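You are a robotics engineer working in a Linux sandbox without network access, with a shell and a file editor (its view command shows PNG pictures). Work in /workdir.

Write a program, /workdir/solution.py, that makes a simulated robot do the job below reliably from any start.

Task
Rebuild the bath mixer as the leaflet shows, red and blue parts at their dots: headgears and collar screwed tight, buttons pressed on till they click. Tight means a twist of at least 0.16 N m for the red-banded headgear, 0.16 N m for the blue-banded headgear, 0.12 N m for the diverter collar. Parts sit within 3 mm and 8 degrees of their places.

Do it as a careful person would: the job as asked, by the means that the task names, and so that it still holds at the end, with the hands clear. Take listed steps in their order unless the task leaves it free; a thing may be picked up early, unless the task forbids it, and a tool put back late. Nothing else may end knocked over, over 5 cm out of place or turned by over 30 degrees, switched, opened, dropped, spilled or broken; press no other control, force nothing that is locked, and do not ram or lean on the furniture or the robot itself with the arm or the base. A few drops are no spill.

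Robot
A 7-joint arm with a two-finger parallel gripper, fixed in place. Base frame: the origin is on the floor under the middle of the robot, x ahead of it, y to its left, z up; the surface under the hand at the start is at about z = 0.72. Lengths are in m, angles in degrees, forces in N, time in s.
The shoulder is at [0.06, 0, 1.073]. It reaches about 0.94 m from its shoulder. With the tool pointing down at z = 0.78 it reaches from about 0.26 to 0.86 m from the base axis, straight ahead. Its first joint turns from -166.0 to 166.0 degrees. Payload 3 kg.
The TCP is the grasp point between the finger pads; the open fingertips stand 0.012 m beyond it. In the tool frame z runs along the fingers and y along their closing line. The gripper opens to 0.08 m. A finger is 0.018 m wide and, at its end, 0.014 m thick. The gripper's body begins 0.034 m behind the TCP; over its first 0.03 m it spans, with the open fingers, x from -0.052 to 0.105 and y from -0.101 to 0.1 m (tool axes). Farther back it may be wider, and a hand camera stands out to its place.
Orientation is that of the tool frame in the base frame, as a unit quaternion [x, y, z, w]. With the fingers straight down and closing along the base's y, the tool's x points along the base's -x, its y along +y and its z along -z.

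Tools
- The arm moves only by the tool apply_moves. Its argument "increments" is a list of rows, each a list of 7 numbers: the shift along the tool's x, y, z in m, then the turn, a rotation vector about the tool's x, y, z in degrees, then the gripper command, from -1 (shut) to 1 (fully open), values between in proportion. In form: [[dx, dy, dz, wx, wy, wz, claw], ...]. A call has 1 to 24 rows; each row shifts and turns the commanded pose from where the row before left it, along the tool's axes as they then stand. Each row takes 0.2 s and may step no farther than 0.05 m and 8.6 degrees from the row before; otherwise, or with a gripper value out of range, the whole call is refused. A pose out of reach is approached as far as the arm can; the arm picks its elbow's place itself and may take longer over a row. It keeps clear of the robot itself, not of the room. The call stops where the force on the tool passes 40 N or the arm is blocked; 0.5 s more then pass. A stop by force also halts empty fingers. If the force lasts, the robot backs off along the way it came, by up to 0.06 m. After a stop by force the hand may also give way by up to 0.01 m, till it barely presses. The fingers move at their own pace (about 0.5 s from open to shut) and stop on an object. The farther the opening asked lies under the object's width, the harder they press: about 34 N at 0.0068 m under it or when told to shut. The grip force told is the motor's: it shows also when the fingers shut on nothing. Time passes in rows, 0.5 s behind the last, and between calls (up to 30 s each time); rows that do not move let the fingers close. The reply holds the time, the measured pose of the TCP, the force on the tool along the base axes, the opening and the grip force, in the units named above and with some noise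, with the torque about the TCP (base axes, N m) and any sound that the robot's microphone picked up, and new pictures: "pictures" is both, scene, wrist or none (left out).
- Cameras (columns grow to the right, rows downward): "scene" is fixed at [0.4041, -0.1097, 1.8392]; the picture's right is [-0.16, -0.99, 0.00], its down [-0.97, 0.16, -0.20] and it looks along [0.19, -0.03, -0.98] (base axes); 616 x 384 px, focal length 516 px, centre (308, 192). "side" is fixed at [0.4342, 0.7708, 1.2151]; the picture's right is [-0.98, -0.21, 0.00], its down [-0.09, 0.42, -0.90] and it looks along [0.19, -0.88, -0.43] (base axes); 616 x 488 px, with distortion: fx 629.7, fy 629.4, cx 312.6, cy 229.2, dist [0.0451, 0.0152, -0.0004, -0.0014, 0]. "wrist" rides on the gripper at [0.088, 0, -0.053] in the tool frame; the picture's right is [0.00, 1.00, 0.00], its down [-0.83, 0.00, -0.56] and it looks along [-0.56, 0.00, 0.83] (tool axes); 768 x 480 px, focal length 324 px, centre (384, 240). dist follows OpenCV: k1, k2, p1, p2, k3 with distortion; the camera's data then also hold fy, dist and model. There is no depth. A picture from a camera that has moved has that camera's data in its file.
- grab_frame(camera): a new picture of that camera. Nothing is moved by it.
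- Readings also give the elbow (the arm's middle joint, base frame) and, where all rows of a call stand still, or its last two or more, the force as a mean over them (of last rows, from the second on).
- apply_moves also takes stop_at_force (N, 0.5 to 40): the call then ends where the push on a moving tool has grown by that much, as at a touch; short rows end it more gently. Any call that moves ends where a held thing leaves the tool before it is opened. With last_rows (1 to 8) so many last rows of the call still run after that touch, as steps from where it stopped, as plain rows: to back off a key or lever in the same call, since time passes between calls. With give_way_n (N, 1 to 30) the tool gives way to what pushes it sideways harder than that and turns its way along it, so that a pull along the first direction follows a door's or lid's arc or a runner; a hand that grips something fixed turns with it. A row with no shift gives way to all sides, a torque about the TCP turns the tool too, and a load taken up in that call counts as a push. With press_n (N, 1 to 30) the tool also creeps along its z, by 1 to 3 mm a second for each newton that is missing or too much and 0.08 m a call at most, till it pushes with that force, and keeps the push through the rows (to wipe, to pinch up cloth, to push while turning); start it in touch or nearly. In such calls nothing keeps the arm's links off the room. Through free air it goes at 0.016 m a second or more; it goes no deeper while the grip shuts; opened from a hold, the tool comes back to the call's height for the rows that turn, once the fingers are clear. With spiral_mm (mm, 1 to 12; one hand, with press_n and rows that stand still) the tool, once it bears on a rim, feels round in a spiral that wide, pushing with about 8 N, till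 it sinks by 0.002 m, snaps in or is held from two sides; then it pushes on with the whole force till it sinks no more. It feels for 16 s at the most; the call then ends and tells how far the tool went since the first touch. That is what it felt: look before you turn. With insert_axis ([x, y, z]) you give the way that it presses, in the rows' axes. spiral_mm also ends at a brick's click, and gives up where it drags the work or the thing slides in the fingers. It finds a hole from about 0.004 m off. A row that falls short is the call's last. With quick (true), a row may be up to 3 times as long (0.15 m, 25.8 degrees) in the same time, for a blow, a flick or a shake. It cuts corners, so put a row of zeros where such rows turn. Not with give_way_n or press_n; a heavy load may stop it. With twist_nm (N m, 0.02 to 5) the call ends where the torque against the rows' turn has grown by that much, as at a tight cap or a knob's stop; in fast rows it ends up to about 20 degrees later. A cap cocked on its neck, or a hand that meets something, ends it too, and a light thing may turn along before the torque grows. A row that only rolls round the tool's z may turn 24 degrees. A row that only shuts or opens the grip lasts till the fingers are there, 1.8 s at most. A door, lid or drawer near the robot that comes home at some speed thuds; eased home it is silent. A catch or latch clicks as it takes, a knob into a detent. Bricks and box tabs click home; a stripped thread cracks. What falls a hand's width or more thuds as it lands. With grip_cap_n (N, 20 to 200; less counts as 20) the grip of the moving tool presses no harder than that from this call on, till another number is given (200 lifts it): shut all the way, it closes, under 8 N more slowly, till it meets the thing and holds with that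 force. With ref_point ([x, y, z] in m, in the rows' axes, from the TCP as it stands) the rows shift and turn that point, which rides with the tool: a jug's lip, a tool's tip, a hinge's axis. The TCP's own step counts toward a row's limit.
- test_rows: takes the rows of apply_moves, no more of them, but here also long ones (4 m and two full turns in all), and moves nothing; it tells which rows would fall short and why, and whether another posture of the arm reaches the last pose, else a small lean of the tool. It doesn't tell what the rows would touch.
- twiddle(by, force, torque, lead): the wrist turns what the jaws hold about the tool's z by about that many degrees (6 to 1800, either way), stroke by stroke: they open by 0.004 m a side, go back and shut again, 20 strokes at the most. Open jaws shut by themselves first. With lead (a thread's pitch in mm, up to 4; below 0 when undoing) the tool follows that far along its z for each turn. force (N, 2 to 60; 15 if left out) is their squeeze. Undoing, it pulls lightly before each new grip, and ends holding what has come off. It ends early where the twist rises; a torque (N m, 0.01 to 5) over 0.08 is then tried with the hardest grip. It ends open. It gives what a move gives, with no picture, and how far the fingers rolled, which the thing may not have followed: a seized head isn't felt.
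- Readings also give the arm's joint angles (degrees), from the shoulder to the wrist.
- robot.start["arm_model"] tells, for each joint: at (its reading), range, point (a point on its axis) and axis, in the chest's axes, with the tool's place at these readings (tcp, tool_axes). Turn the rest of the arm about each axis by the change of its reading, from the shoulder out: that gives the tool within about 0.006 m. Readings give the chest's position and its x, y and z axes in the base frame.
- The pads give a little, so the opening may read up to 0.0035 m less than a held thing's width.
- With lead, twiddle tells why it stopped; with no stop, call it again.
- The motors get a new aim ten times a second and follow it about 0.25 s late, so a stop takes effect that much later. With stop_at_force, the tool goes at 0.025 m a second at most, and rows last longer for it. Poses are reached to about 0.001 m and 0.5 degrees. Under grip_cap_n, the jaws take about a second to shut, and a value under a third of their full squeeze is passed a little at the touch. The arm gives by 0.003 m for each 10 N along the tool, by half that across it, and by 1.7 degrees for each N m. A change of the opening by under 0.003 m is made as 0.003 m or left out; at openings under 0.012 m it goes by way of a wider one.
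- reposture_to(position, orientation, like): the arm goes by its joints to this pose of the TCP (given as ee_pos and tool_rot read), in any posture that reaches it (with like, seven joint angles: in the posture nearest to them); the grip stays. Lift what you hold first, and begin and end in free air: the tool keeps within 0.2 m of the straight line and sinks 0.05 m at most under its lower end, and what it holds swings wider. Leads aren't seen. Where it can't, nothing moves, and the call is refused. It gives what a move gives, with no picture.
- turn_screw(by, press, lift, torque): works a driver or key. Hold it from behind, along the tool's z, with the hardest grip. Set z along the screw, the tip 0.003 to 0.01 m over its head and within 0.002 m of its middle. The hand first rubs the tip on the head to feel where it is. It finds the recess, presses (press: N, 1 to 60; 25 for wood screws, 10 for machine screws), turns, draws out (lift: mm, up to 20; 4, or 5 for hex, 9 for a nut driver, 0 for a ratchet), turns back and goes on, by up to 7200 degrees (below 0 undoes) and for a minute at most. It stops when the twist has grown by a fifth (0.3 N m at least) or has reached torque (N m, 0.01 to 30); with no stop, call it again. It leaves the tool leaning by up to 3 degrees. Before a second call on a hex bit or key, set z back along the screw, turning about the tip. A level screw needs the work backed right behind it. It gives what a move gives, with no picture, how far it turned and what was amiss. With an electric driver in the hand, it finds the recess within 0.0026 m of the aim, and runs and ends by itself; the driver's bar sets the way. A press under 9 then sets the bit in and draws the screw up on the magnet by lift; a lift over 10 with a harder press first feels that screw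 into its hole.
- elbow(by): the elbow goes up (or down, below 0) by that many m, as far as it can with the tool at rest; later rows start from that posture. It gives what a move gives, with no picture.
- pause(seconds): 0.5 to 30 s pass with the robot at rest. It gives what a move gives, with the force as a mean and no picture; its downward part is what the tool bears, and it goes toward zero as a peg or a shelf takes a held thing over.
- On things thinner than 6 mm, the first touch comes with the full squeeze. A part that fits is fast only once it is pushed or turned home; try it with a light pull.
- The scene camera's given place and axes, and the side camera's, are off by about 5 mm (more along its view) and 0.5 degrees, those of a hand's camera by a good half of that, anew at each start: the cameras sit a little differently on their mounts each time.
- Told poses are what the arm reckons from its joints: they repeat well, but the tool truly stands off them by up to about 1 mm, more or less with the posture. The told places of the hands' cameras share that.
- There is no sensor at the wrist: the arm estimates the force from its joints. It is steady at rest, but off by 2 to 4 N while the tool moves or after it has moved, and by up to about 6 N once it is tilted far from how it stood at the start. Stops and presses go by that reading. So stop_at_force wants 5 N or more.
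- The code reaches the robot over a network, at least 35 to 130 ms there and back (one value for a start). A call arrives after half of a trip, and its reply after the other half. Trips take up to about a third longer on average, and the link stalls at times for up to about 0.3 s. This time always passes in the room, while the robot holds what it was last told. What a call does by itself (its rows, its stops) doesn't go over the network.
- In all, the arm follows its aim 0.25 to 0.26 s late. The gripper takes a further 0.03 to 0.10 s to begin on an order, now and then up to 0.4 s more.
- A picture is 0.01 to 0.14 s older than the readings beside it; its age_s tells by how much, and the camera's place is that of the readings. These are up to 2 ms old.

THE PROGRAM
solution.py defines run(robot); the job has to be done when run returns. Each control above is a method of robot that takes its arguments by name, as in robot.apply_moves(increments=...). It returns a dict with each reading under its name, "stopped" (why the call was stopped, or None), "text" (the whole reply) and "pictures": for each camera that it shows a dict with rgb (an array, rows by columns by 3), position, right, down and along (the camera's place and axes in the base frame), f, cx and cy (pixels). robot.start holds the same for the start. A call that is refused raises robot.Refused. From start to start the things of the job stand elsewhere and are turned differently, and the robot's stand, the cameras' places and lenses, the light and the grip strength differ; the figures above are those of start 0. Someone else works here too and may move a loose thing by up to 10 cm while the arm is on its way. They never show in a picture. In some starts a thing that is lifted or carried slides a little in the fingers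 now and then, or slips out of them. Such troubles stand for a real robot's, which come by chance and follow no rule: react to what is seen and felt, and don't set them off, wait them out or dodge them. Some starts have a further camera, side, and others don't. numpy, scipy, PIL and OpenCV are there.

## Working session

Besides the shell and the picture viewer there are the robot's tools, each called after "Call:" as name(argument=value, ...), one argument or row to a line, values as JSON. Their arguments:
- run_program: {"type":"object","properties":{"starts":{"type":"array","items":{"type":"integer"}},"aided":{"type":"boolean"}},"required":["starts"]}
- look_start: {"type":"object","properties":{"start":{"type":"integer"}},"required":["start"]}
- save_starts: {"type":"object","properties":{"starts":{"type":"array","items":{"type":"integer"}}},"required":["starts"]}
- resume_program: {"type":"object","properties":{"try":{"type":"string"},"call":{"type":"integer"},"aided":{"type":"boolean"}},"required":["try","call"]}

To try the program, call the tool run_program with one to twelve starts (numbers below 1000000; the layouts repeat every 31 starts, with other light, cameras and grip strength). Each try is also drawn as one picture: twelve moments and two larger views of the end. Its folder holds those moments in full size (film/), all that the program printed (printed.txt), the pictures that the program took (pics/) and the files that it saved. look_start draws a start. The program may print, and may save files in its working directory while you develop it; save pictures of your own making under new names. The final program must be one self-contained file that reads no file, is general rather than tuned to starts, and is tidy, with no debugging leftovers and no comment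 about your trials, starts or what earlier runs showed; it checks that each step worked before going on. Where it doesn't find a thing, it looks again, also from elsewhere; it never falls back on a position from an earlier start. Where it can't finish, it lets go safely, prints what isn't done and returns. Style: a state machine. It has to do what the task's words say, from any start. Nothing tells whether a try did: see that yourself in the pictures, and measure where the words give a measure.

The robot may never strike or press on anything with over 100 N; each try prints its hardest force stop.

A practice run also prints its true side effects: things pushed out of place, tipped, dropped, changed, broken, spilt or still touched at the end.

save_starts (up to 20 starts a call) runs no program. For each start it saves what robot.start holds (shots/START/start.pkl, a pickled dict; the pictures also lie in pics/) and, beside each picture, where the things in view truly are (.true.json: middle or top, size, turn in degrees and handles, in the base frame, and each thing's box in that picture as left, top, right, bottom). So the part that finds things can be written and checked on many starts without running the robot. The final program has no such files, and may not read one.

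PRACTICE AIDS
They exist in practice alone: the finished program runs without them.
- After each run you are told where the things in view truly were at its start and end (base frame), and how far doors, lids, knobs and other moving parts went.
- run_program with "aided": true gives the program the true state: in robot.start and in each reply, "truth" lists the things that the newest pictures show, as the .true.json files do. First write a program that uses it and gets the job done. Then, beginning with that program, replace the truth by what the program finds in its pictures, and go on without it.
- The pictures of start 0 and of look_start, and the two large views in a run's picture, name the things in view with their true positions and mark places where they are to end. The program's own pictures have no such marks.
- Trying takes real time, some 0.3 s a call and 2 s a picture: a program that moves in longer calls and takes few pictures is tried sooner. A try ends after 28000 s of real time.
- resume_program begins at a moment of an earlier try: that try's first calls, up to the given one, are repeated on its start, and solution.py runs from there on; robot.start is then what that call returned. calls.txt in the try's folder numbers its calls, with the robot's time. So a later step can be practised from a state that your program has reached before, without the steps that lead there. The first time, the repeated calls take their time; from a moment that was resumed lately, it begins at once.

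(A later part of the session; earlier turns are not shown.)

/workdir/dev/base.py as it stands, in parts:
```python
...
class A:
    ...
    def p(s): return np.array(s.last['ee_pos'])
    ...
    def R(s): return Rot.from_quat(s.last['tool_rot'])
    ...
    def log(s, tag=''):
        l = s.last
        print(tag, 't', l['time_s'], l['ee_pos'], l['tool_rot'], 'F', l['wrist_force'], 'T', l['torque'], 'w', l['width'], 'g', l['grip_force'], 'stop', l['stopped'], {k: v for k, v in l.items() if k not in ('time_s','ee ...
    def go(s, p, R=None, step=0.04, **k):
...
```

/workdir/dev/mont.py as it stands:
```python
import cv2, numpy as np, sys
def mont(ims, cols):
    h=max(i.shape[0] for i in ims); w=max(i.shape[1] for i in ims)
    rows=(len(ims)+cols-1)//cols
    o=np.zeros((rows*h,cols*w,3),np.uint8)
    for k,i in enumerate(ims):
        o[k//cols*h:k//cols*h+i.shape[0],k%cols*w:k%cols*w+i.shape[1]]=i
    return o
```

```bash
cd /workdir; cat > dev/vis0.py <<'E'
import pickle, glob, numpy as np, cv2, sys
from scipy.spatial.transform import Rotation as Rot
from scipy.optimize import least_squares
np.set_printoptions(suppress=True,precision=4,linewidth=160)
def load(p): return pickle.load(open(p,'rb'))
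class V:
    def __init__(s,pic):
        s.rgb=pic['rgb']; s.p0=np.array(pic['position'],float)
        s.R0=Rot.from_matrix(np.stack([pic['right'],pic['down'],pic['along']],1)).as_matrix()
        s.f=pic['f']; s.c=np.array([pic['cx'],pic['cy']])-0.5
        s.im=cv2.GaussianBlur(s.rgb.astype(np.float32),(0,0),0.7); s.fix(np.zeros(6))
    def fix(s,h,df=0):
        s.p=s.p0+s.R0@h[:3]; s.R=s.R0@Rot.from_rotvec(h[3:6]).as_matrix(); s.ff=s.f*(1+df)
    def proj(s,P):
        Q=(P-s.p)@s.R
        return Q[...,:2]/Q[...,2:]*s.ff+s.c
    def hit(s,uv,z):
        d=np.c_[(np.atleast_2d(uv)-s.c)/s.ff,np.ones(len(np.atleast_2d(uv)))]@s.R.T
        return s.p+d*((z-s.p[2])/d[:,2])[:,None]
    def edge(s,uv,n,reach):
        t=np.arange(-reach-1,reach+1.01,0.5)
        q=(uv[:,None]+n[:,None]*t[None,:,None]).astype(np.float32)
        pr=cv2.remap(s.im,q[...,0],q[...,1],cv2.INTER_CUBIC,borderMode=cv2.BORDER_REPLICATE)
        g=np.linalg.norm(pr[:,2:]-pr[:,:-2],axis=2); tt=t[1:-1]
        k=np.argmax(g[:,1:-1],1)+1; i=np.arange(len(g))
        a,b,c=g[i,k-1],g[i,k],g[i,k+1]
        off=tt[k]+0.25*(a-c)/np.minimum(a-2*b+c,-1e-6)
        ok=(b>=a)&(b>=c)&(b>8)&(uv[:,0]>4)&(uv[:,0]<s.rgb.shape[1]-4)&(uv[:,1]>4)&(uv[:,1]<s.rgb.shape[0]-4)
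        return off,ok,b
def circ(c,r,a): return np.array(c)+r*np.c_[np.cos(a),np.sin(a),0*a]
def overlay(v,circles,centre,size=0.035,k=None,out=500):
    uv=v.proj(np.array(centre)); h=size*v.ff/((np.array(centre)-v.p)@v.R[:,2]); k=out/2/h
    M=np.array([[-k,0,out/2+k*uv[0]],[0,-k,out/2+k*uv[1]]])
    im=cv2.warpAffine(v.rgb[:,:,::-1],M,(out,out),flags=cv2.INTER_CUBIC)
    for c,r in circles:
        q=v.proj(circ(c,r,np.linspace(0,2*np.pi,48,endpoint=False)))@M[:,:2].T+M[:,2]
        for x in q: cv2.circle(im,tuple(int(round(t*8)) for t in x),9,(255,0,255),-1,cv2.LINE_AA,3)
    return im
E
cat > dev/ba.py <<'E'
from vis0 import *
from mont import mont
names=sorted(glob.glob('runs/006_start0/[ghij]*.pkl'))
Vs=[V(load(n)['pic']) for n in names]
# dots by colour
obs=[]
for n,v in zip(names,Vs):
    im=v.im; r,g,b=im[...,0],im[...,1],im[...,2]
    for j,m in enumerate([(r-g>0.55*r)&(r>90)&(b>0.8*g),(b-r>0.45*b)&(b>90)]):
        N,lab,st,cen=cv2.connectedComponentsWithStats(m.astype(np.uint8))
        for i in range(1,N):
            if st[i,4]<100: continue
            P=v.hit(cen[i],0.745)[0]
            if np.linalg.norm(P[:2]-[[0.64,0.0],[0.67,-0.18]][j])<0.02 and st[i,0]>2 and st[i,1]>2 and st[i,0]+st[i,2]<766 and st[i,1]+st[i,3]<478:
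                obs.append((v,j,cen[i],n)); 
def res(x):
    o=[]
    for v,j,c,n in obs:
        v.fix(x[:6]); o.append(v.proj(x[6+3*j:9+3*j])-c)
    return np.r_[np.ravel(o),x[:3]/0.003*.3,x[3:6]/0.005*.3]
x=least_squares(res,np.r_[np.zeros(6),0.64,0,0.745,0.67,-0.18,0.745],loss='soft_l1',x_scale=0.001).x
print(x, np.degrees(x[3:6]), np.linalg.norm(x[6:9]-x[9:12]))
for o,r in zip(obs,res(x)[:-6].reshape(-1,2)): print(o[3][-7:],o[1],r)
np.save('tmp/x.npy',x)
E
PYTHONPATH=dev python3 dev/ba.py
```

```text
Traceback (most recent call last):
  File "/workdir/dev/ba.py", line 1, in <module>
    from vis0 import *
  File "/workdir/dev/vis0.py", line 1, in <module>
    import pickle, glob, numpy as np, cv2, sys
ModuleNotFoundError: No module named 'cv2'
```

```bash
cd /workdir; echo $PYTHONPATH; python3 dev/ba.py
```

```text
[ 0.0021  0.0058 -0.0004  0.0058  0.0008 -0.0041  0.6344  0.0022  0.7496  0.6651 -0.1751  0.7491] [ 0.3297  0.0483 -0.2328] 0.1799667408725647
/g0.pkl 0 [ 0.5112 -0.1636]
/g0.pkl 1 [0.376 0.093]
/g1.pkl 1 [-0.2099  0.1087]
/g3.pkl 0 [-0.1497 -0.164 ]
/g4.pkl 0 [-0.0263 -0.2291]
/h0.pkl 0 [-0.1107  0.1574]
/h1.pkl 0 [ 0.0104 -0.0837]
/h2.pkl 0 [ 0.1233 -0.3856]
/h2.pkl 1 [0.3221 0.0549]
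/h3.pkl 1 [-0.0909  0.2721]
i01.pkl 0 [-0.0293  0.7476]
i02.pkl 0 [-0.2311 -0.1054]
i10.pkl 1 [-0.425  0.068]
i11.pkl 1 [0.0249 0.0894]
i12.pkl 1 [ 0.0253 -0.2669]
/j0.pkl 0 [-0.4551  0.0117]
/j0.pkl 1 [-0.4977 -0.0213]
/j1.pkl 0 [ 0.3025 -0.0877]
/j1.pkl 1 [ 0.2843 -0.0404]
/j2.pkl 0 [-0.2868 -0.0246]
```

```bash
cd /workdir; cat > dev/ba2.py <<'E'
from vis0 import *
from mont import mont
names=sorted(glob.glob('runs/006_start0/[ghij]*.pkl'))
Vs=[V(load(n)['pic']) for n in names]
x0=np.load('tmp/x.npy')
# name, (along, back), z, r, arc centre relative to the camera direction (0 near,180 far), half arc
C=[('dot',[(0.09,-0.05),(-0.09,-0.05)],0.7495,0.009,0,180),
   ('flange',[(0.09,0),(-0.09,0)],0.7935,0.023,0,180),
   ('lipout',[(0.09,0),(-0.09,0)],0.7975,0.0128,180,80),
   ('lipin',[(0.09,0),(-0.09,0)],0.7975,0.0108,0,70),
   ('neckout',[(0,0)],0.8155,0.012,180,80),
   ('neckin',[(0,0)],0.8155,0.0085,0,70)]
x=np.r_[x0[:6],0,0.699,-0.078,np.radians(9.9),-0.05,np.ravel([(c[2],c[3]) for c in C])]
def circles(x):
    c,s=np.cos(x[9]),np.sin(x[9]); o=[]
    for i,k in enumerate(C):
        for al,bk in k[1]:
            if bk: bk=x[10]
            o.append((np.array([x[7]+c*bk-s*al,x[8]+s*bk+c*al,x[11+2*i]]),x[12+2*i],k))
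    return o
def show(x):
    ims=[]
    for n,j in [('i00',0),('i01',0),('i12',1),('h0',2),('h2',2),('h4',2),('g0',0),('j0',2)]:
        v=Vs[[q[-7:-4].strip('/') for q in names].index(n)]; v.fix(x[:6],x[6])
        cs=circles(x)
        ims.append(overlay(v,[c[:2] for c in cs],cs[[2,3,8][j]][0],0.028,out=400))
    cv2.imwrite('tmp/m1.png',mont(ims,4))
for reach in ([] if len(sys.argv)>1 else [5,3,2,1.5,1.5]):
    M=[]
    for v in Vs:
        v.fix(x[:6],x[6])
        for j,(c,r,k) in enumerate(circles(x)):
            d=v.p-c
            if np.hypot(*d[:2])/d[2]>1.8: continue
            a=np.arctan2(d[1],d[0])+np.radians(k[4]+np.linspace(-k[5],k[5],30))
            uv=v.proj(circ(c,r,a)); t=v.proj(circ(c,r,a+0.01))-uv
            n=np.c_[-t[:,1],t[:,0]]/np.linalg.norm(t,axis=1)[:,None]
            n*=np.sign(np.sum(n*(uv-v.proj(c)),1))[:,None]
            off,ok,g=v.edge(uv,n,reach)
            if ok.sum()>10: M.append((v,j,a[ok],(uv+n*off[:,None])[ok],n[ok]))
    def res(x,split=False):
        cs=circles(x); o=[]
        for v in Vs: v.fix(x[:6],x[6])
        for v,j,a,q,n in M: o.append(np.sum((v.proj(circ(*cs[j][:2],a))-q)*n,1))
        if split: return o
        return np.r_[np.concatenate(o),x[:3]/0.003*.5,x[3:6]/0.005*.5,x[6]*1e4]
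    x=least_squares(res,x,loss='cauchy',f_scale=0.4,x_scale=0.001).x
    print(x[:3]*1000,np.degrees(x[3:6]),x[6:11],np.median(np.abs(res(x))))
for i,k in enumerate(C): print(k[0],x[11+2*i],x[12+2*i])
np.save('tmp/x2.npy',x)
show(x)
E
python3 dev/ba2.py
```

```text
[ 2.3291  5.9092 -0.734 ] [ 0.3003 -0.0446 -0.3071] [-0.      0.6969 -0.0784  0.1723 -0.0477] 0.8195394709560713
[ 2.221   5.9446 -0.9102] [ 0.3452 -0.0091 -0.3064] [ 0.      0.696  -0.0785  0.1723 -0.047 ] 0.4687934078473499
[ 2.1154  6.2073 -1.0367] [ 0.3921  0.0135 -0.3009] [-0.      0.696  -0.0786  0.1723 -0.0469] 0.4136949885578066
[ 2.0975  6.2743 -1.0721] [ 0.4068  0.0199 -0.2982] [-0.      0.696  -0.0786  0.1723 -0.0469] 0.3933000206704038
[ 2.0967  6.2888 -1.0852] [ 0.4079  0.0199 -0.2935] [-0.      0.696  -0.0786  0.1723 -0.0469] 0.3973023813950137
dot 0.7505690568275128 0.008806761909127119
flange 0.7945478403629632 0.022408232496603914
lipout 0.7968702685436145 0.013450817360048113
lipin 0.799586156721472 0.01054044647637585
neckout 0.817831260475826 0.010255134246790459
neckin 0.8178942748061109 0.008832985888724677
```

View /workdir/tmp/m1.png

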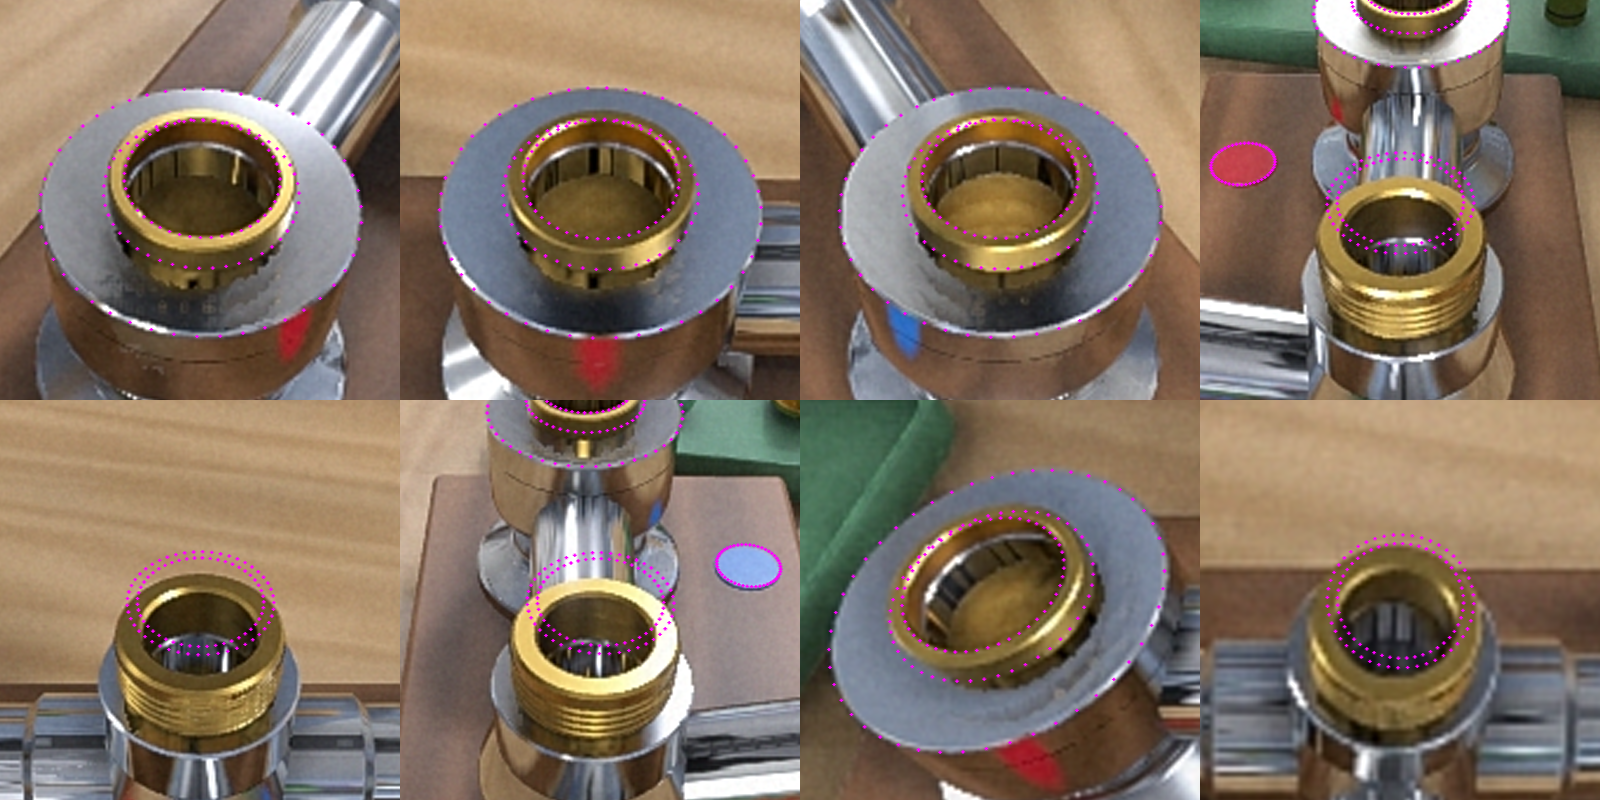

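```bash
cd /workdir; sed -i "s/0.7495,0.009,0,180/0.7503,0.009,0,180/; s/0.7935,0.023,0,180/0.7943,0.0224,0,180/; s/0.7975,0.0128,180,80/0.7985,0.0128,180,80/; s/0.7975,0.0108,0,70/0.7985,0.0108,0,70/; s/0.8155,0.012,180/0.8125,0.012,180/; s/0.8155,0.0085,0,70/0.8125,0.009,0,70/; s/x=np.r_\[x0\[:6\],0,0.699,-0.078,np.radians(9.9),-0.05,/x=np.r_[0.0021,0.0063,-0.001,0.007,0,-0.005,0,0.696,-0.0786,0.1723,-0.047,/; s/\[5,3,2,1.5,1.5\]/[2,2,1.5,1.5]/" dev/ba2.py; python3 dev/ba2.py; cp tmp/m1.png tmp/m0.png
cat > dev/parts.py <<'E'
from vis0 import *
from mont import mont
x=np.load('tmp/x2.npy')
P=[(0.58,0.27),(0.58,0.15),(0.64,0.27),(0.716,0.138),(0.708,0.268),(0.714,0.198),(0.65,0.15),(0.716,-0.442)]
G=[[(0.724,0.0095),(0.731,0.0095),(0.751,0.0045)],
[(0.737,0.0175),(0.737,0.0135),(0.732,0.0175)],
[(0.731,0.0165),(0.743,0.014),(0.755,0.009),(0.784,0.0045)],
[(0.724,0.008),(0.743,0.008),(0.762,0.0055),(0.770,0.0055)],
[(0.740,0.010),(0.740,0.005),(0.732,0.0295)],
[(0.736,0.010),(0.724,0.010)],
[(0.724,0.022),(0.761,0.011),(0.761,0.005)],
[(0.724,0.016),(0.738,0.013),(0.738,0.0065)]]
ims=[]
for i in range(8):
    v=V(load(f'runs/006_start0/f{i}1.pkl')['pic']); v.fix(x[:6])
    zs=[g[0] for g in G[i]]
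    ims.append(overlay(v,[((*P[i],z+0.0003),r) for z,r in G[i]],(*P[i],(max(zs)+min(zs))/2),0.036 if i in(2,4,6) else 0.025,out=480))
cv2.imwrite('tmp/m1.png',np.vstack([cv2.resize(cv2.imread('tmp/m0.png')[400:],(1920,480)),mont(ims,4)]))
E
python3 dev/parts.py
```

```text
[ 2.0182  6.2269 -1.0496] [ 0.3966  0.0507 -0.3146] [-0.      0.696  -0.0785  0.1727 -0.047 ] 0.38327702081491344
[ 1.9548  6.1687 -1.0479] [ 0.3835  0.0702 -0.3022] [ 0.      0.696  -0.0785  0.1727 -0.047 ] 0.3750794868095443
[ 1.9657  6.2211 -1.0688] [ 0.3961  0.0654 -0.3008] [ 0.      0.696  -0.0785  0.1726 -0.047 ] 0.36373912773178796
[ 1.9665  6.2409 -1.0738] [ 0.3985  0.0648 -0.3003] [ 0.      0.696  -0.0785  0.1726 -0.047 ] 0.36445325203079226
dot 0.7505449533969005 0.008804775788108085
flange 0.794484177539271 0.022419769748754568
lipout 0.7969148091039863 0.013438547156494658
lipin 0.7995297421340659 0.01053537673867579
neckout 0.8112172847947206 0.012482142161578481
neckin 0.8116325531663161 0.008818780864597186
```

View /workdir/tmp/m1.png

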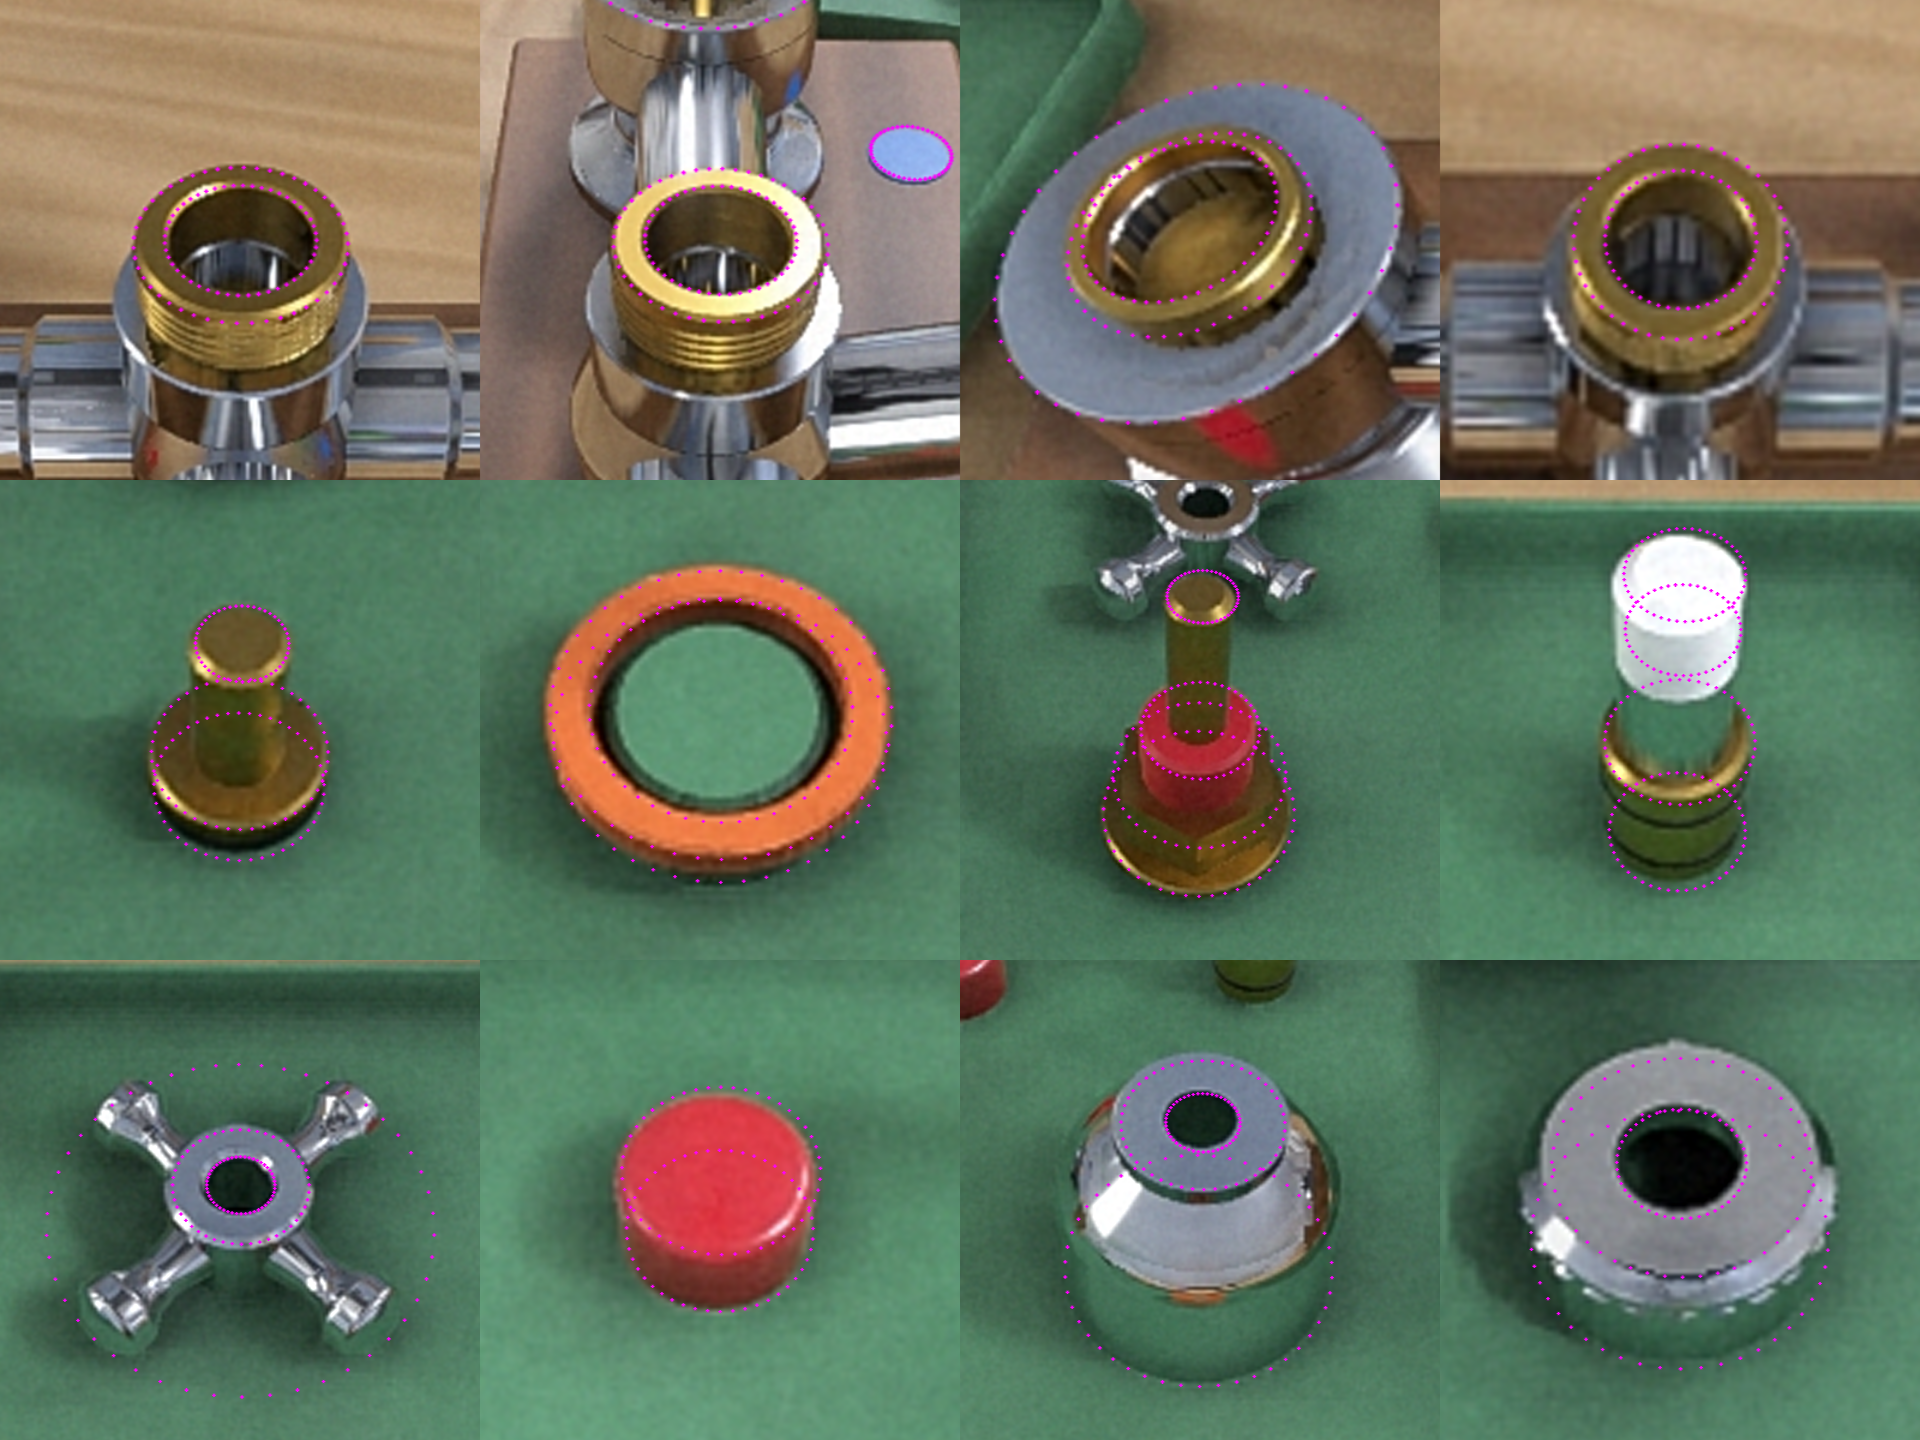

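```bash
cd /workdir; cat > dev/base2.py <<'E'
import numpy as np, cv2, pickle, json
from scipy.spatial.transform import Rotation as Rot
np.set_printoptions(suppress=True, precision=4, linewidth=200)
def down(yaw, tilt=0.0):
    return Rot.from_euler('z', yaw, degrees=True) * Rot.from_euler('y', 180 - tilt, degrees=True)
SKIP = ('time_s','ee_pos','tool_rot','wrist_force','torque','width','grip_force','stopped','text','pictures','truth','elbow','chest position','chest axes','joint angles',"joints allow a turn about the tool's z of",'mean force')
class A:
    def __init__(s, robot):
        s.r = robot; s.last = robot.start; s.claw = float(np.clip(s.last['width'] / 0.04 - 1, -1, 1)); s.sync(); s.n = 0
        if s.last['grip_force'] > 5: s.claw = -1.0
    def sync(s):
        s.cp = s.p; s.cR = s.R; s.k = 1
    @property
    def p(s): return np.array(s.last['ee_pos'])
    @property
    def R(s): return Rot.from_quat(s.last['tool_rot'])
    def log(s, tag=''):
        l = s.last
        e = (down(0).inv() * s.R)
        print(tag, 't', l['time_s'], l['ee_pos'], np.round(e.as_euler('zyx', degrees=True), 1), 'F', l['wrist_force'], 'T', l['torque'], 'w', l['width'], 'g', l['grip_force'], l['stopped'] or '', {k: v for k, v in l.items() if k not in SKIP} or '')
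    def do(s, rows, tag=None, **k):
        for i in range(0, len(rows), 24):
            s.last = s.r.apply_moves(increments=rows[i:i + 24], **k)
            for r in rows[i:i + 24]:
                s.cp = s.cp + s.cR.apply(r[:3]); s.cR = s.cR * Rot.from_rotvec(r[3:6], degrees=True)
            if s.last['stopped'] or 'press_n' in k or 'give_way_n' in k: s.sync(); break
        if tag: s.log(tag)
        return s.last
    def go(s, p, R=None, step=0.04, tag=None, free=True, **k):
        R = s.cR if R is None else R
        rv = (s.cR.inv() * R).as_rotvec(degrees=True); d = np.array(p) - s.cp
        n = max(1, int(np.ceil(np.linalg.norm(d) / step)), int(np.ceil(np.linalg.norm(rv) / 8)))
        rows = [[*map(float, (s.cR * Rot.from_rotvec(rv * i / n, degrees=True)).inv().apply(d / n)), *map(float, rv / n), s.claw] for i in range(n)]
        s.do(rows, tag, **k)
        if free and not k and s.k < 8:
            s.k += 1; s.cp = s.cp + (s.p - s.cp) / s.k
            s.cR = s.cR * Rot.from_rotvec((s.cR.inv() * s.R).as_rotvec() / s.k)
        return s.last
    def still(s, n=2): return [[0, 0, 0, 0, 0, 0, s.claw]] * n
    def grip(s, w, n=3, tag='grip', **k):
        s.claw = float(np.clip(w / 0.04 - 1, -1, 1))
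        return s.do(s.still(n), tag, **k)
    def shot(s, name, cams='wrist'):
        s.last = s.r.apply_moves(increments=s.still(1), pictures=cams)
        pic = s.last['pictures']['wrist']
        pickle.dump(dict(pic=pic, last={k: v for k, v in s.last.items() if k != 'pictures'}), open(f'{name}.pkl', 'wb'))
        return s.last
    def truth(s, *keys):
        for t in s.last.get('truth', []):
            if any(k in t['name'] for k in keys) and t['centre'][2] > 0.77: print('   TRUE', t['name'], t['centre'], t['yaw'], t['tilt'], t['foot_top_z'])
YAW = 9.9
NECK = np.array([0.696, -0.0785]); AX = np.array([-np.sin(0.1726), np.cos(0.1726)])
HOT = NECK + 0.09 * AX; COLD = NECK - 0.09 * AX
def pick(a, name, xy, tip, w, yaw=0, safe=0.89, **k):
    a.go([*a.cp[:2], safe]); a.grip(w + 0.02, tag=None)
    a.go([*xy, safe], down(yaw)); a.go([*xy, tip + 0.03], down(yaw)); a.go([*xy, tip + 0.012], down(yaw), step=0.005, tag=name + ' at')
    a.grip(0, **k); a.shot(name + '_0')
    a.go([*xy, safe], step=0.02, tag='lifted'); a.shot(name + '_1')
def over(a, name, xy, z, yaw=YAW, safe=0.89):
    a.go([*xy, safe], down(yaw)); a.go([*xy, z + 0.01], down(yaw), step=0.02); a.go([*xy, z], down(yaw), step=0.005, tag='over'); a.shot(name + '_2')
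def release(a, name, w, safe=0.89):
    a.shot(name + '_3'); a.grip(w); a.go([*a.cp[:2], a.cp[2] + 0.03], step=0.01); a.shot(name + '_4'); a.truth(name[:4]); a.go([*a.cp[:2], safe])
E
cat > dev/ex5.py <<'E'
def run(robot):
    a = A(robot)
    a.go([0.55, 0.1, 0.95], down(0))
    pick(a, 'piston', (0.716, 0.138), 0.757, 0.012)
    over(a, 'piston', NECK, 0.812 + 0.003 + 0.045)
    a.go([*NECK, 0.82], step=0.002, stop_at_force=6, tag='in')
    release(a, 'piston', 0.03)
    pick(a, 'collar', (0.716, -0.442), 0.7265, 0.032)
    over(a, 'collar', NECK, 0.852)
    a.go([*NECK, 0.81], step=0.002, stop_at_force=6, tag='in')
    a.shot('collar_3')
    a.last = robot.twiddle(by=720, force=15, torque=0.2, lead=1.5); a.sync(); a.log('twiddle'); print(a.last['text'])
    a.claw = a.last['width'] / 0.04 - 1
    a.shot('collar_4'); a.truth('collar', 'piston')
E
cat dev/base2.py dev/ex5.py > solution.py; cat > dev/sh.py <<'E'
import sys,glob,pickle,os
from mont import *
d=sorted(glob.glob('runs/*_start*'))[-1] if sys.argv[1]=='-' else glob.glob(f'runs/{sys.argv[1]}_*')[0]
ims=[]
for pat in sys.argv[2:]:
    for n in sorted(glob.glob(f'{d}/{pat}.pkl')):
        im=pickle.load(open(n,'rb'))['pic']['rgb'][::-1,::-1,::-1][40:340,240:540].copy()
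        cv2.putText(im,os.path.basename(n)[:-4],(3,295),0,0.5,(0,255,255),1); ims.append(im)
cv2.imwrite('tmp/m1.png',mont(ims,5))
E
```

```text
(no output)
```

Call:
run_program(
  starts=[0],
  aided=true,
)

```text
start 0: the program ran to its end; ended at 71 s after 37 calls; force stops 0; side effects: bm plunger is still touched; picture: runs/008_start0/film.png
truly, at the start (base frame, m): bath mixer body middle [0.665, -0.084, 0.766], turned -80.0 degrees; tap jumper middle [0.58, 0.27, 0.737], turned -90.0 degrees; fibre sealing ring middle [0.58, 0.15, 0.734], turned -90.0 degrees; bell shroud middle [0.65, 0.15, 0.742], turned -90.0 degrees; crosshead handle middle [0.708, 0.268, 0.732], turned -45.0 degrees; tap jumper middle [0.58, -0.31, 0.737], turned -90.0 degrees; fibre sealing ring middle [0.58, -0.43, 0.734], turned -90.0 degrees; bell shroud middle [0.65, -0.43, 0.742], turned -90.0 degrees; crosshead handle middle [0.708, -0.312, 0.732], turned -45.0 degrees; diverter piston middle [0.716, 0.138, 0.747], turned -90.0 degrees; red-banded headgear middle [0.64, 0.27, 0.754], turned -90.0 degrees; red tap button middle [0.714, 0.198, 0.73], turned -90.0 degrees; blue-banded headgear middle [0.64, -0.31, 0.754], turned -90.0 degrees; blue tap button middle [0.714, -0.382, 0.73], turned -90.0 degrees; diverter collar middle [0.716, -0.442, 0.731], turned -90.0 degrees; hot tap tray middle [0.648, 0.21, 0.728], turned -90.0 degrees
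truly, at the end (base frame, m): bath mixer body middle [0.665, -0.084, 0.766], turned -80.0 degrees; tap jumper middle [0.58, 0.27, 0.737], turned -90.0 degrees; fibre sealing ring middle [0.58, 0.15, 0.734], turned -90.0 degrees; bell shroud middle [0.65, 0.15, 0.742], turned -90.0 degrees; crosshead handle middle [0.708, 0.268, 0.732], turned -45.0 degrees; tap jumper middle [0.58, -0.31, 0.737], turned -90.0 degrees; fibre sealing ring middle [0.58, -0.43, 0.734], turned -90.0 degrees; bell shroud middle [0.65, -0.43, 0.742], turned -90.0 degrees; crosshead handle middle [0.708, -0.312, 0.732], turned -45.0 degrees; diverter piston middle [0.695, -0.079, 0.814], turned -77.0 degrees; red-banded headgear middle [0.64, 0.27, 0.754], turned -90.0 degrees; red tap button middle [0.714, 0.198, 0.73], turned -90.0 degrees; blue-banded headgear middle [0.64, -0.31, 0.754], turned -90.0 degrees; blue tap button middle [0.714, -0.382, 0.73], turned -90.0 degrees; diverter collar middle [0.695, -0.079, 0.814], turned 130.0 degrees; hot tap tray middle [0.648, 0.21, 0.728], turned -90.0 degrees
ifted t 12.9 [0.7155, 0.1377, 0.8906] [ 0.  0. -0.] F [-0.5, -1.1, -1.3] T [0.15, -0.25, -0.08] w 0.011 g 34.4  
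over t 17.4 [0.6962, -0.0787, 0.86] [-10.1  -0.1  -0.2] F [-0.4, 0.5, 1.3] T [-0.15, -0.04, 0.13] w 0.011 g 33.9  
in t 20.0 [0.6961, -0.0792, 0.8545] [-10.1  -0.1  -0.2] F [-1.2, 0.0, 1.0] T [-0.12, -0.08, 0.12] w 0.011 g 34.2 stopped in row 6: the force on the tool changed by as much as was asked; the commanded pose now lies on the row's line, as far along as the tool got {'stopped in row 6': "the force on the tool changed by as much as was asked; the commanded pose now lies on the row's line, as far along as the tool got"}
grip t 22.1 [0.6961, -0.0792, 0.8545] [-10.1  -0.1  -0.2] F [-0.8, 0.1, 0.7] T [-0.11, -0.08, 0.11] w 0.0299 g 0.0  
   TRUE diverter piston [0.695, -0.079, 0.814] -77.0 3 [0.791, 0.838]
collar at t 32.9 [0.7151, -0.4421, 0.7398] [ 0.1 -0.1  0.1] F [1.3, 0.7, -0.2] T [-0.13, 0.08, 0.24] w 0.0519 g 0.0  
grip t 34.2 [0.7152, -0.442, 0.74] [ 0.1 -0.2  0.2] F [1.3, 0.8, 0.1] T [-0.14, 0.08, 0.23] w 0.0312 g 33.9  
lifted t 37.2 [0.7151, -0.4414, 0.8912] [ 0.1 -0.1  0.1] F [-0.4, -0.3, -0.7] T [0.02, -0.04, 0.08] w 0.0312 g 34.4  
over t 44.1 [0.6963, -0.0781, 0.8522] [-9.6 -0.1  0.2] F [-0.5, -1.3, 0.5] T [0.11, -0.12, 0.19] w 0.0312 g 33.3  
in t 47.0 [0.6958, -0.078, 0.8422] [-9.6 -0.1  0.1] F [-0.8, 0.7, -1.4] T [-0.11, -0.12, 0.13] w 0.0312 g 33.9 stopped in row 8: the force on the tool changed by as much as was asked; the commanded pose now lies on the row's line, as far along as the tool got {'stopped in row 8': "the force on the tool changed by as much as was asked; the commanded pose now lies on the row's line, as far along as the tool got"}
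twiddle t 69.9 [0.6956, -0.0781, 0.8392] [-39.6  -0.2   0.4] F [-1.6, -1.1, 0.0] T [0.13, -0.16, 0.2] w 0.011 g 17.0 the grip shut on nothing {'fingers rolled': 150.0, 'strokes': 2}
time_s: 69.9
ee_pos: [0.6956, -0.0781, 0.8392]
tool_rot: [-0.339, 0.941, -0.004, 0.0]
wrist_force: [-1.6, -1.1, 0.0]
mean force: [-1.67, -1.07, 0.08]
torque: [0.13, -0.16, 0.2]
width: 0.011
grip_force: 17.0
joint angles: [-3.7, 33.8, -3.5, 106.9, 2.6, 39.2, -48.2]
elbow: [0.3029, -0.0209, 1.2899]
chest position: [0.0001, 0.0001, 1.0728]
chest axes: [[1.0, 0.0, 0.0], [0.0, 1.0, 0.0], [0.0, 0.0, 1.0]]
fingers rolled: 150.0
strokes: 2
stopped: the grip shut on nothing
   TRUE diverter piston [0.695, -0.079, 0.814] -77.0 1 [0.791, 0.837]
   TRUE diverter collar [0.695, -0.079, 0.814] 130.0 0 [0.807, 0.821]
```

```bash
cd /workdir; cat $(ls -d runs/*_start* | tail -1)/printed.txt | cut -c1-500 | head -14; python3 dev/sh.py - 'piston*' 'collar*'
```

```text
piston at t 8.8 [0.716, 0.1378, 0.7689] [ 0.  0. -0.] F [-0.9, 2.1, 0.4] T [-0.31, 0.01, 0.21] w 0.0321 g 0.1  
grip t 10.2 [0.716, 0.1377, 0.7691] [ 0.  0. -0.] F [-0.8, 1.9, 0.8] T [-0.31, -0.01, 0.23] w 0.011 g 33.5  
lifted t 12.9 [0.7155, 0.1377, 0.8906] [ 0.  0. -0.] F [-0.5, -1.1, -1.3] T [0.15, -0.25, -0.08] w 0.011 g 34.4  
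over t 17.4 [0.6962, -0.0787, 0.86] [-10.1  -0.1  -0.2] F [-0.4, 0.5, 1.3] T [-0.15, -0.04, 0.13] w 0.011 g 33.9  
in t 20.0 [0.6961, -0.0792, 0.8545] [-10.1  -0.1  -0.2] F [-1.2, 0.0, 1.0] T [-0.12, -0.08, 0.12] w 0.011 g 34.2 stopped in row 6: the force on the tool changed by as much as was asked; the commanded pose now lies on the row's line, as far along as the tool got {'stopped in row 6': "the force on the tool changed by as much as was asked; the commanded pose now lies on the row's line, as far along as the tool got"}
grip t 22.1 [0.6961, -0.0792, 0.8545] [-10.1  -0.1  -0.2] F [-0.8, 0.1, 0.7] T [-0.11, -0.08, 0.11] w 0.0299 g 0.0  
   TRUE diverter piston [0.695, -0.079, 0.814] -77.0 3 [0.791, 0.838]
collar at t 32.9 [0.7151, -0.4421, 0.7398] [ 0.1 -0.1  0.1] F [1.3, 0.7, -0.2] T [-0.13, 0.08, 0.24] w 0.0519 g 0.0  
grip t 34.2 [0.7152, -0.442, 0.74] [ 0.1 -0.2  0.2] F [1.3, 0.8, 0.1] T [-0.14, 0.08, 0.23] w 0.0312 g 33.9  
lifted t 37.2 [0.7151, -0.4414, 0.8912] [ 0.1 -0.1  0.1] F [-0.4, -0.3, -0.7] T [0.02, -0.04, 0.08] w 0.0312 g 34.4  
over t 44.1 [0.6963, -0.0781, 0.8522] [-9.6 -0.1  0.2] F [-0.5, -1.3, 0.5] T [0.11, -0.12, 0.19] w 0.0312 g 33.3  
in t 47.0 [0.6958, -0.078, 0.8422] [-9.6 -0.1  0.1] F [-0.8, 0.7, -1.4] T [-0.11, -0.12, 0.13] w 0.0312 g 33.9 stopped in row 8: the force on the tool changed by as much as was asked; the commanded pose now lies on the row's line, as far along as the tool got {'stopped in row 8': "the force on the tool changed by as much as was asked; the commanded pose now lies on the row's line, as far along as the tool got"}
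twiddle t 69.9 [0.6956, -0.0781, 0.8392] [-39.6  -0.2   0.4] F [-1.6, -1.1, 0.0] T [0.13, -0.16, 0.2] w 0.011 g 17.0 the grip shut on nothing {'fingers rolled': 150.0, 'strokes': 2}
time_s: 69.9
```

View /workdir/tmp/m1.png

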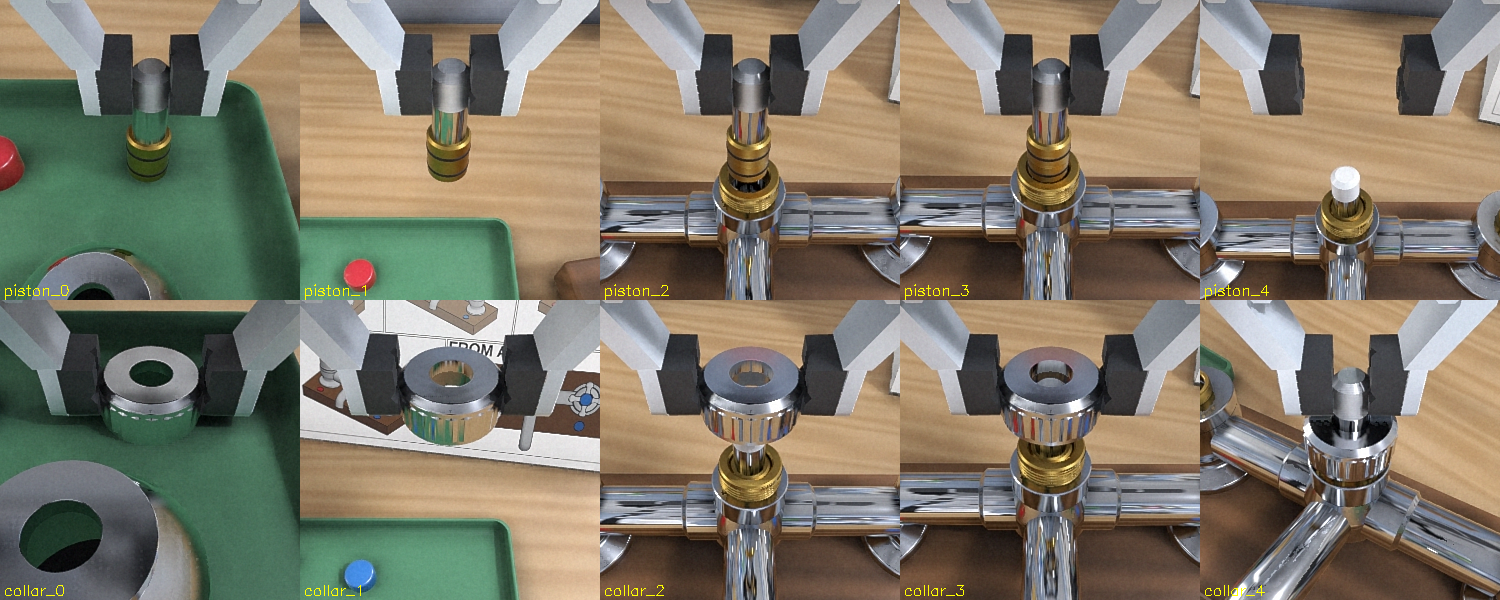

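```bash
cd /workdir; cat >> dev/base2.py <<'E'
def creep(a, z1, step=0.0015, fmax=12):
    f0 = np.array(a.last['wrist_force'])
    while a.cp[2] > z1 + 1e-4:
        a.do([[0, 0, step, 0, 0, 0, a.claw]]); f = np.array(a.last['wrist_force']) - f0
        print('   z %.4f' % a.cp[2], np.round((a.p - a.cp) * 1000, 1), np.round(f, 1))
        if f[2] > fmax: break
def twiddle(a, **k):
    a.last = a.r.twiddle(**k); a.sync(); a.log('twiddle'); a.claw = a.last['width'] / 0.04 - 1
E
cat > dev/ex5.py <<'E'
def run(robot):
    a = A(robot)
    a.go([0.55, 0.1, 0.95], down(0))
    pick(a, 'piston', (0.716, 0.138), 0.757, 0.012)
    over(a, 'piston', NECK, 0.812 + 0.003 + 0.045)
    creep(a, 0.830, 0.002, 8)
    release(a, 'piston', 0.03)
    pick(a, 'collar', (0.716, -0.442), 0.7265, 0.032)
    over(a, 'collar', NECK, 0.852)
    creep(a, 0.81, 0.002, 8)
    a.shot('collar_3'); a.truth('collar', 'piston')
    twiddle(a, by=720, force=15, torque=0.2, lead=1.5)
    a.shot('collar_4'); a.truth('collar', 'piston')
    twiddle(a, by=720, force=15, torque=0.2, lead=1.5)
    a.shot('collar_5'); a.truth('collar', 'piston')
    a.grip(0.05); a.go([*a.cp[:2], 0.89])
    for xy, tap, n in [((0.58, 0.27), HOT, 'a'), ((0.58, -0.31), COLD, 'b')]:
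        pick(a, 'jumper' + n, xy, 0.740, 0.010)
        over(a, 'jumper' + n, tap, 0.799 + 0.003 + 0.028)
        creep(a, 0.80, 0.002, 6)
        release(a, 'jumper' + n, 0.03)
    for xy, tap, n in [((0.58, 0.15), HOT, 'a'), ((0.58, -0.43), COLD, 'b')]:
        pick(a, 'ring' + n, xy, 0.731, 0.035)
        over(a, 'ring' + n, tap, 0.816)
        creep(a, 0.80, 0.002, 6)
        release(a, 'ring' + n, 0.05)
E
cat dev/base2.py dev/ex5.py > solution.py
```

```text
(no output)
```

Call:
run_program(
  starts=[0],
  aided=true,
)

```text
start 0: the program ran to its end; ended at 279 s after 175 calls; force stops 0; side effects: none; picture: runs/009_start0/film.png
truly, at the start (base frame, m): bath mixer body middle [0.665, -0.084, 0.766], turned -80.0 degrees; tap jumper middle [0.58, 0.27, 0.737], turned -90.0 degrees; fibre sealing ring middle [0.58, 0.15, 0.734], turned -90.0 degrees; bell shroud middle [0.65, 0.15, 0.742], turned -90.0 degrees; crosshead handle middle [0.708, 0.268, 0.732], turned -45.0 degrees; tap jumper middle [0.58, -0.31, 0.737], turned -90.0 degrees; fibre sealing ring middle [0.58, -0.43, 0.734], turned -90.0 degrees; bell shroud middle [0.65, -0.43, 0.742], turned -90.0 degrees; crosshead handle middle [0.708, -0.312, 0.732], turned -45.0 degrees; diverter piston middle [0.716, 0.138, 0.747], turned -90.0 degrees; red-banded headgear middle [0.64, 0.27, 0.754], turned -90.0 degrees; red tap button middle [0.714, 0.198, 0.73], turned -90.0 degrees; blue-banded headgear middle [0.64, -0.31, 0.754], turned -90.0 degrees; blue tap button middle [0.714, -0.382, 0.73], turned -90.0 degrees; diverter collar middle [0.716, -0.442, 0.731], turned -90.0 degrees; hot tap tray middle [0.648, 0.21, 0.728], turned -90.0 degrees
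truly, at the end (base frame, m): bath mixer body middle [0.665, -0.084, 0.766], turned -80.0 degrees; tap jumper middle [0.68, 0.01, 0.802], turned -80.0 degrees; fibre sealing ring middle [0.68, 0.01, 0.797], turned -80.0 degrees; bell shroud middle [0.65, 0.15, 0.742], turned -90.0 degrees; crosshead handle middle [0.708, 0.268, 0.732], turned -45.0 degrees; tap jumper middle [0.711, -0.167, 0.802], turned -80.0 degrees; fibre sealing ring middle [0.711, -0.167, 0.797], turned -80.0 degrees; bell shroud middle [0.65, -0.43, 0.742], turned -90.0 degrees; crosshead handle middle [0.708, -0.312, 0.732], turned -45.0 degrees; diverter piston middle [0.695, -0.079, 0.813], turned -80.0 degrees; red-banded headgear middle [0.64, 0.27, 0.754], turned -90.0 degrees; red tap button middle [0.714, 0.198, 0.73], turned -90.0 degrees; blue-banded headgear middle [0.64, -0.31, 0.754], turned -90.0 degrees; blue tap button middle [0.714, -0.382, 0.73], turned -90.0 degrees; diverter collar middle [0.695, -0.079, 0.809], turned -76.0 degrees; cold tap tray middle [0.648, -0.37, 0.728], turned -90.0 degrees

   z 0.8240 [ 0.5  0.3 -0.9] [-1.2 -0.3 -1.4]
   z 0.8220 [ 0.7  0.4 -0.1] [-1.5 -0.1 -0.9]
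   z 0.8200 [ 0.5  0.2 -0.6] [-1.6 -0.2 -0.8]
   z 0.8180 [ 0.5  0.2 -0.6] [-0.3  1.2 -1.4]
   z 0.8160 [ 0.5  0.1 -0.7] [-0.4  0.7 -0.6]
   z 0.8140 [ 0.5 -0.   1.3] [-2.   0.9  3.1]
   z 0.8120 [ 0.6 -0.2  3.2] [-3.9  1.3  6.9]
grip t 218.1 [0.712, -0.1673, 0.8152] [-9.8 -0.2 -0.2] F [-1.4, 1.2, 0.6] T [-0.14, -0.2, 0.16] w 0.0297 g 0.0  
   TRUE tap jumper [0.68, 0.01, 0.802] -80.0 0 [0.788, 0.815]
   TRUE tap jumper [0.711, -0.167, 0.802] -80.0 0 [0.788, 0.815]
ringa at t 230.0 [0.5803, 0.1505, 0.7433] [ 0.1 -0.  -0.2] F [-0.4, -1.5, 0.2] T [0.16, -0.11, 0.26] w 0.0548 g 0.1  
grip t 231.3 [0.5803, 0.1505, 0.7434] [ 0.1 -0.  -0.2] F [-0.3, -1.5, 0.2] T [0.16, -0.11, 0.28] w 0.0341 g 34.2  
lifted t 234.3 [0.5794, 0.1508, 0.89] [ 0.1  0.1 -0.2] F [-1.0, -0.5, -1.4] T [0.07, -0.16, -0.04] w 0.0341 g 34.4  
over t 239.0 [0.6807, 0.0109, 0.8164] [-9.9 -0.2 -0.2] F [-2.2, -0.4, -0.1] T [0.01, -0.22, 0.19] w 0.0341 g 33.4  
   z 0.8140 [ 0.1  0.5 -0. ] [0.5 0.  0.9]
   z 0.8120 [-0.   0.6 -0.4] [-0.1  0.3  1.3]
   z 0.8100 [0.4 0.7 0.6] [0.3 1.  1.7]
   z 0.8080 [-0.   0.6  0. ] [-0.5 -0.2  1.5]
   z 0.8060 [-0.1  0.4  1.2] [-0.4  0.4  3.1]
   z 0.8040 [-0.   0.4  3.2] [-2.2  0.4  7.1]
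grip t 246.9 [0.6804, 0.0106, 0.8072] [-9.9 -0.2 -0.1] F [-1.5, 0.0, -0.1] T [0.06, -0.11, 0.3] w 0.0502 g 0.0  
   TRUE fibre sealing ring [0.68, 0.01, 0.797] -80.0 0 [0.795, 0.8]
ringb at t 257.7 [0.5798, -0.4291, 0.7424] [-0.1 -0.1 -0.2] F [-0.9, 0.4, -0.3] T [-0.09, -0.09, 0.1] w 0.0552 g 0.2  
grip t 259.1 [0.5798, -0.4291, 0.7424] [-0.1 -0.1 -0.2] F [-1.1, 0.4, -0.1] T [-0.1, -0.11, 0.1] w 0.0343 g 34.0  
lifted t 262.0 [0.5797, -0.4289, 0.8891] [-0.1  0.  -0.2] F [0.3, 0.0, -0.2] T [-0.09, -0.13, 0.06] w 0.0345 g 33.5  
over t 267.3 [0.7119, -0.1661, 0.8159] [-9.8 -0.2 -0.2] F [-1.8, -0.6, 1.2] T [0.12, -0.16, 0.21] w 0.0343 g 34.0  
   z 0.8140 [0.6 1.  0.1] [0.2 0.2 0. ]
   z 0.8120 [0.4 0.8 0.1] [0.1 1.6 0.2]
   z 0.8100 [0.3 1.2 0. ] [-0.3  1.5  0.2]
   z 0.8080 [0.2 0.9 1.5] [-1.5  1.   3.1]
   z 0.8060 [0.3 0.3 3.1] [-1.9  0.9  5.1]
   z 0.8040 [ 0.2 -0.2  3.3] [-2.3 -1.2  5.7]
   z 0.8020 [ 0.2 -0.2  5.3] [-4.5 -0.5  9.7]
grip t 276.2 [0.7116, -0.1674, 0.8074] [-9.9 -0.2 -0.2] F [-2.5, 0.1, 0.9] T [-0.04, -0.25, 0.11] w 0.0504 g 0.1  
   TRUE fibre sealing ring [0.68, 0.01, 0.797] -80.0 0 [0.795, 0.8]
   TRUE fibre sealing ring [0.711, -0.167, 0.797] -80.0 0 [0.795, 0.8]
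```

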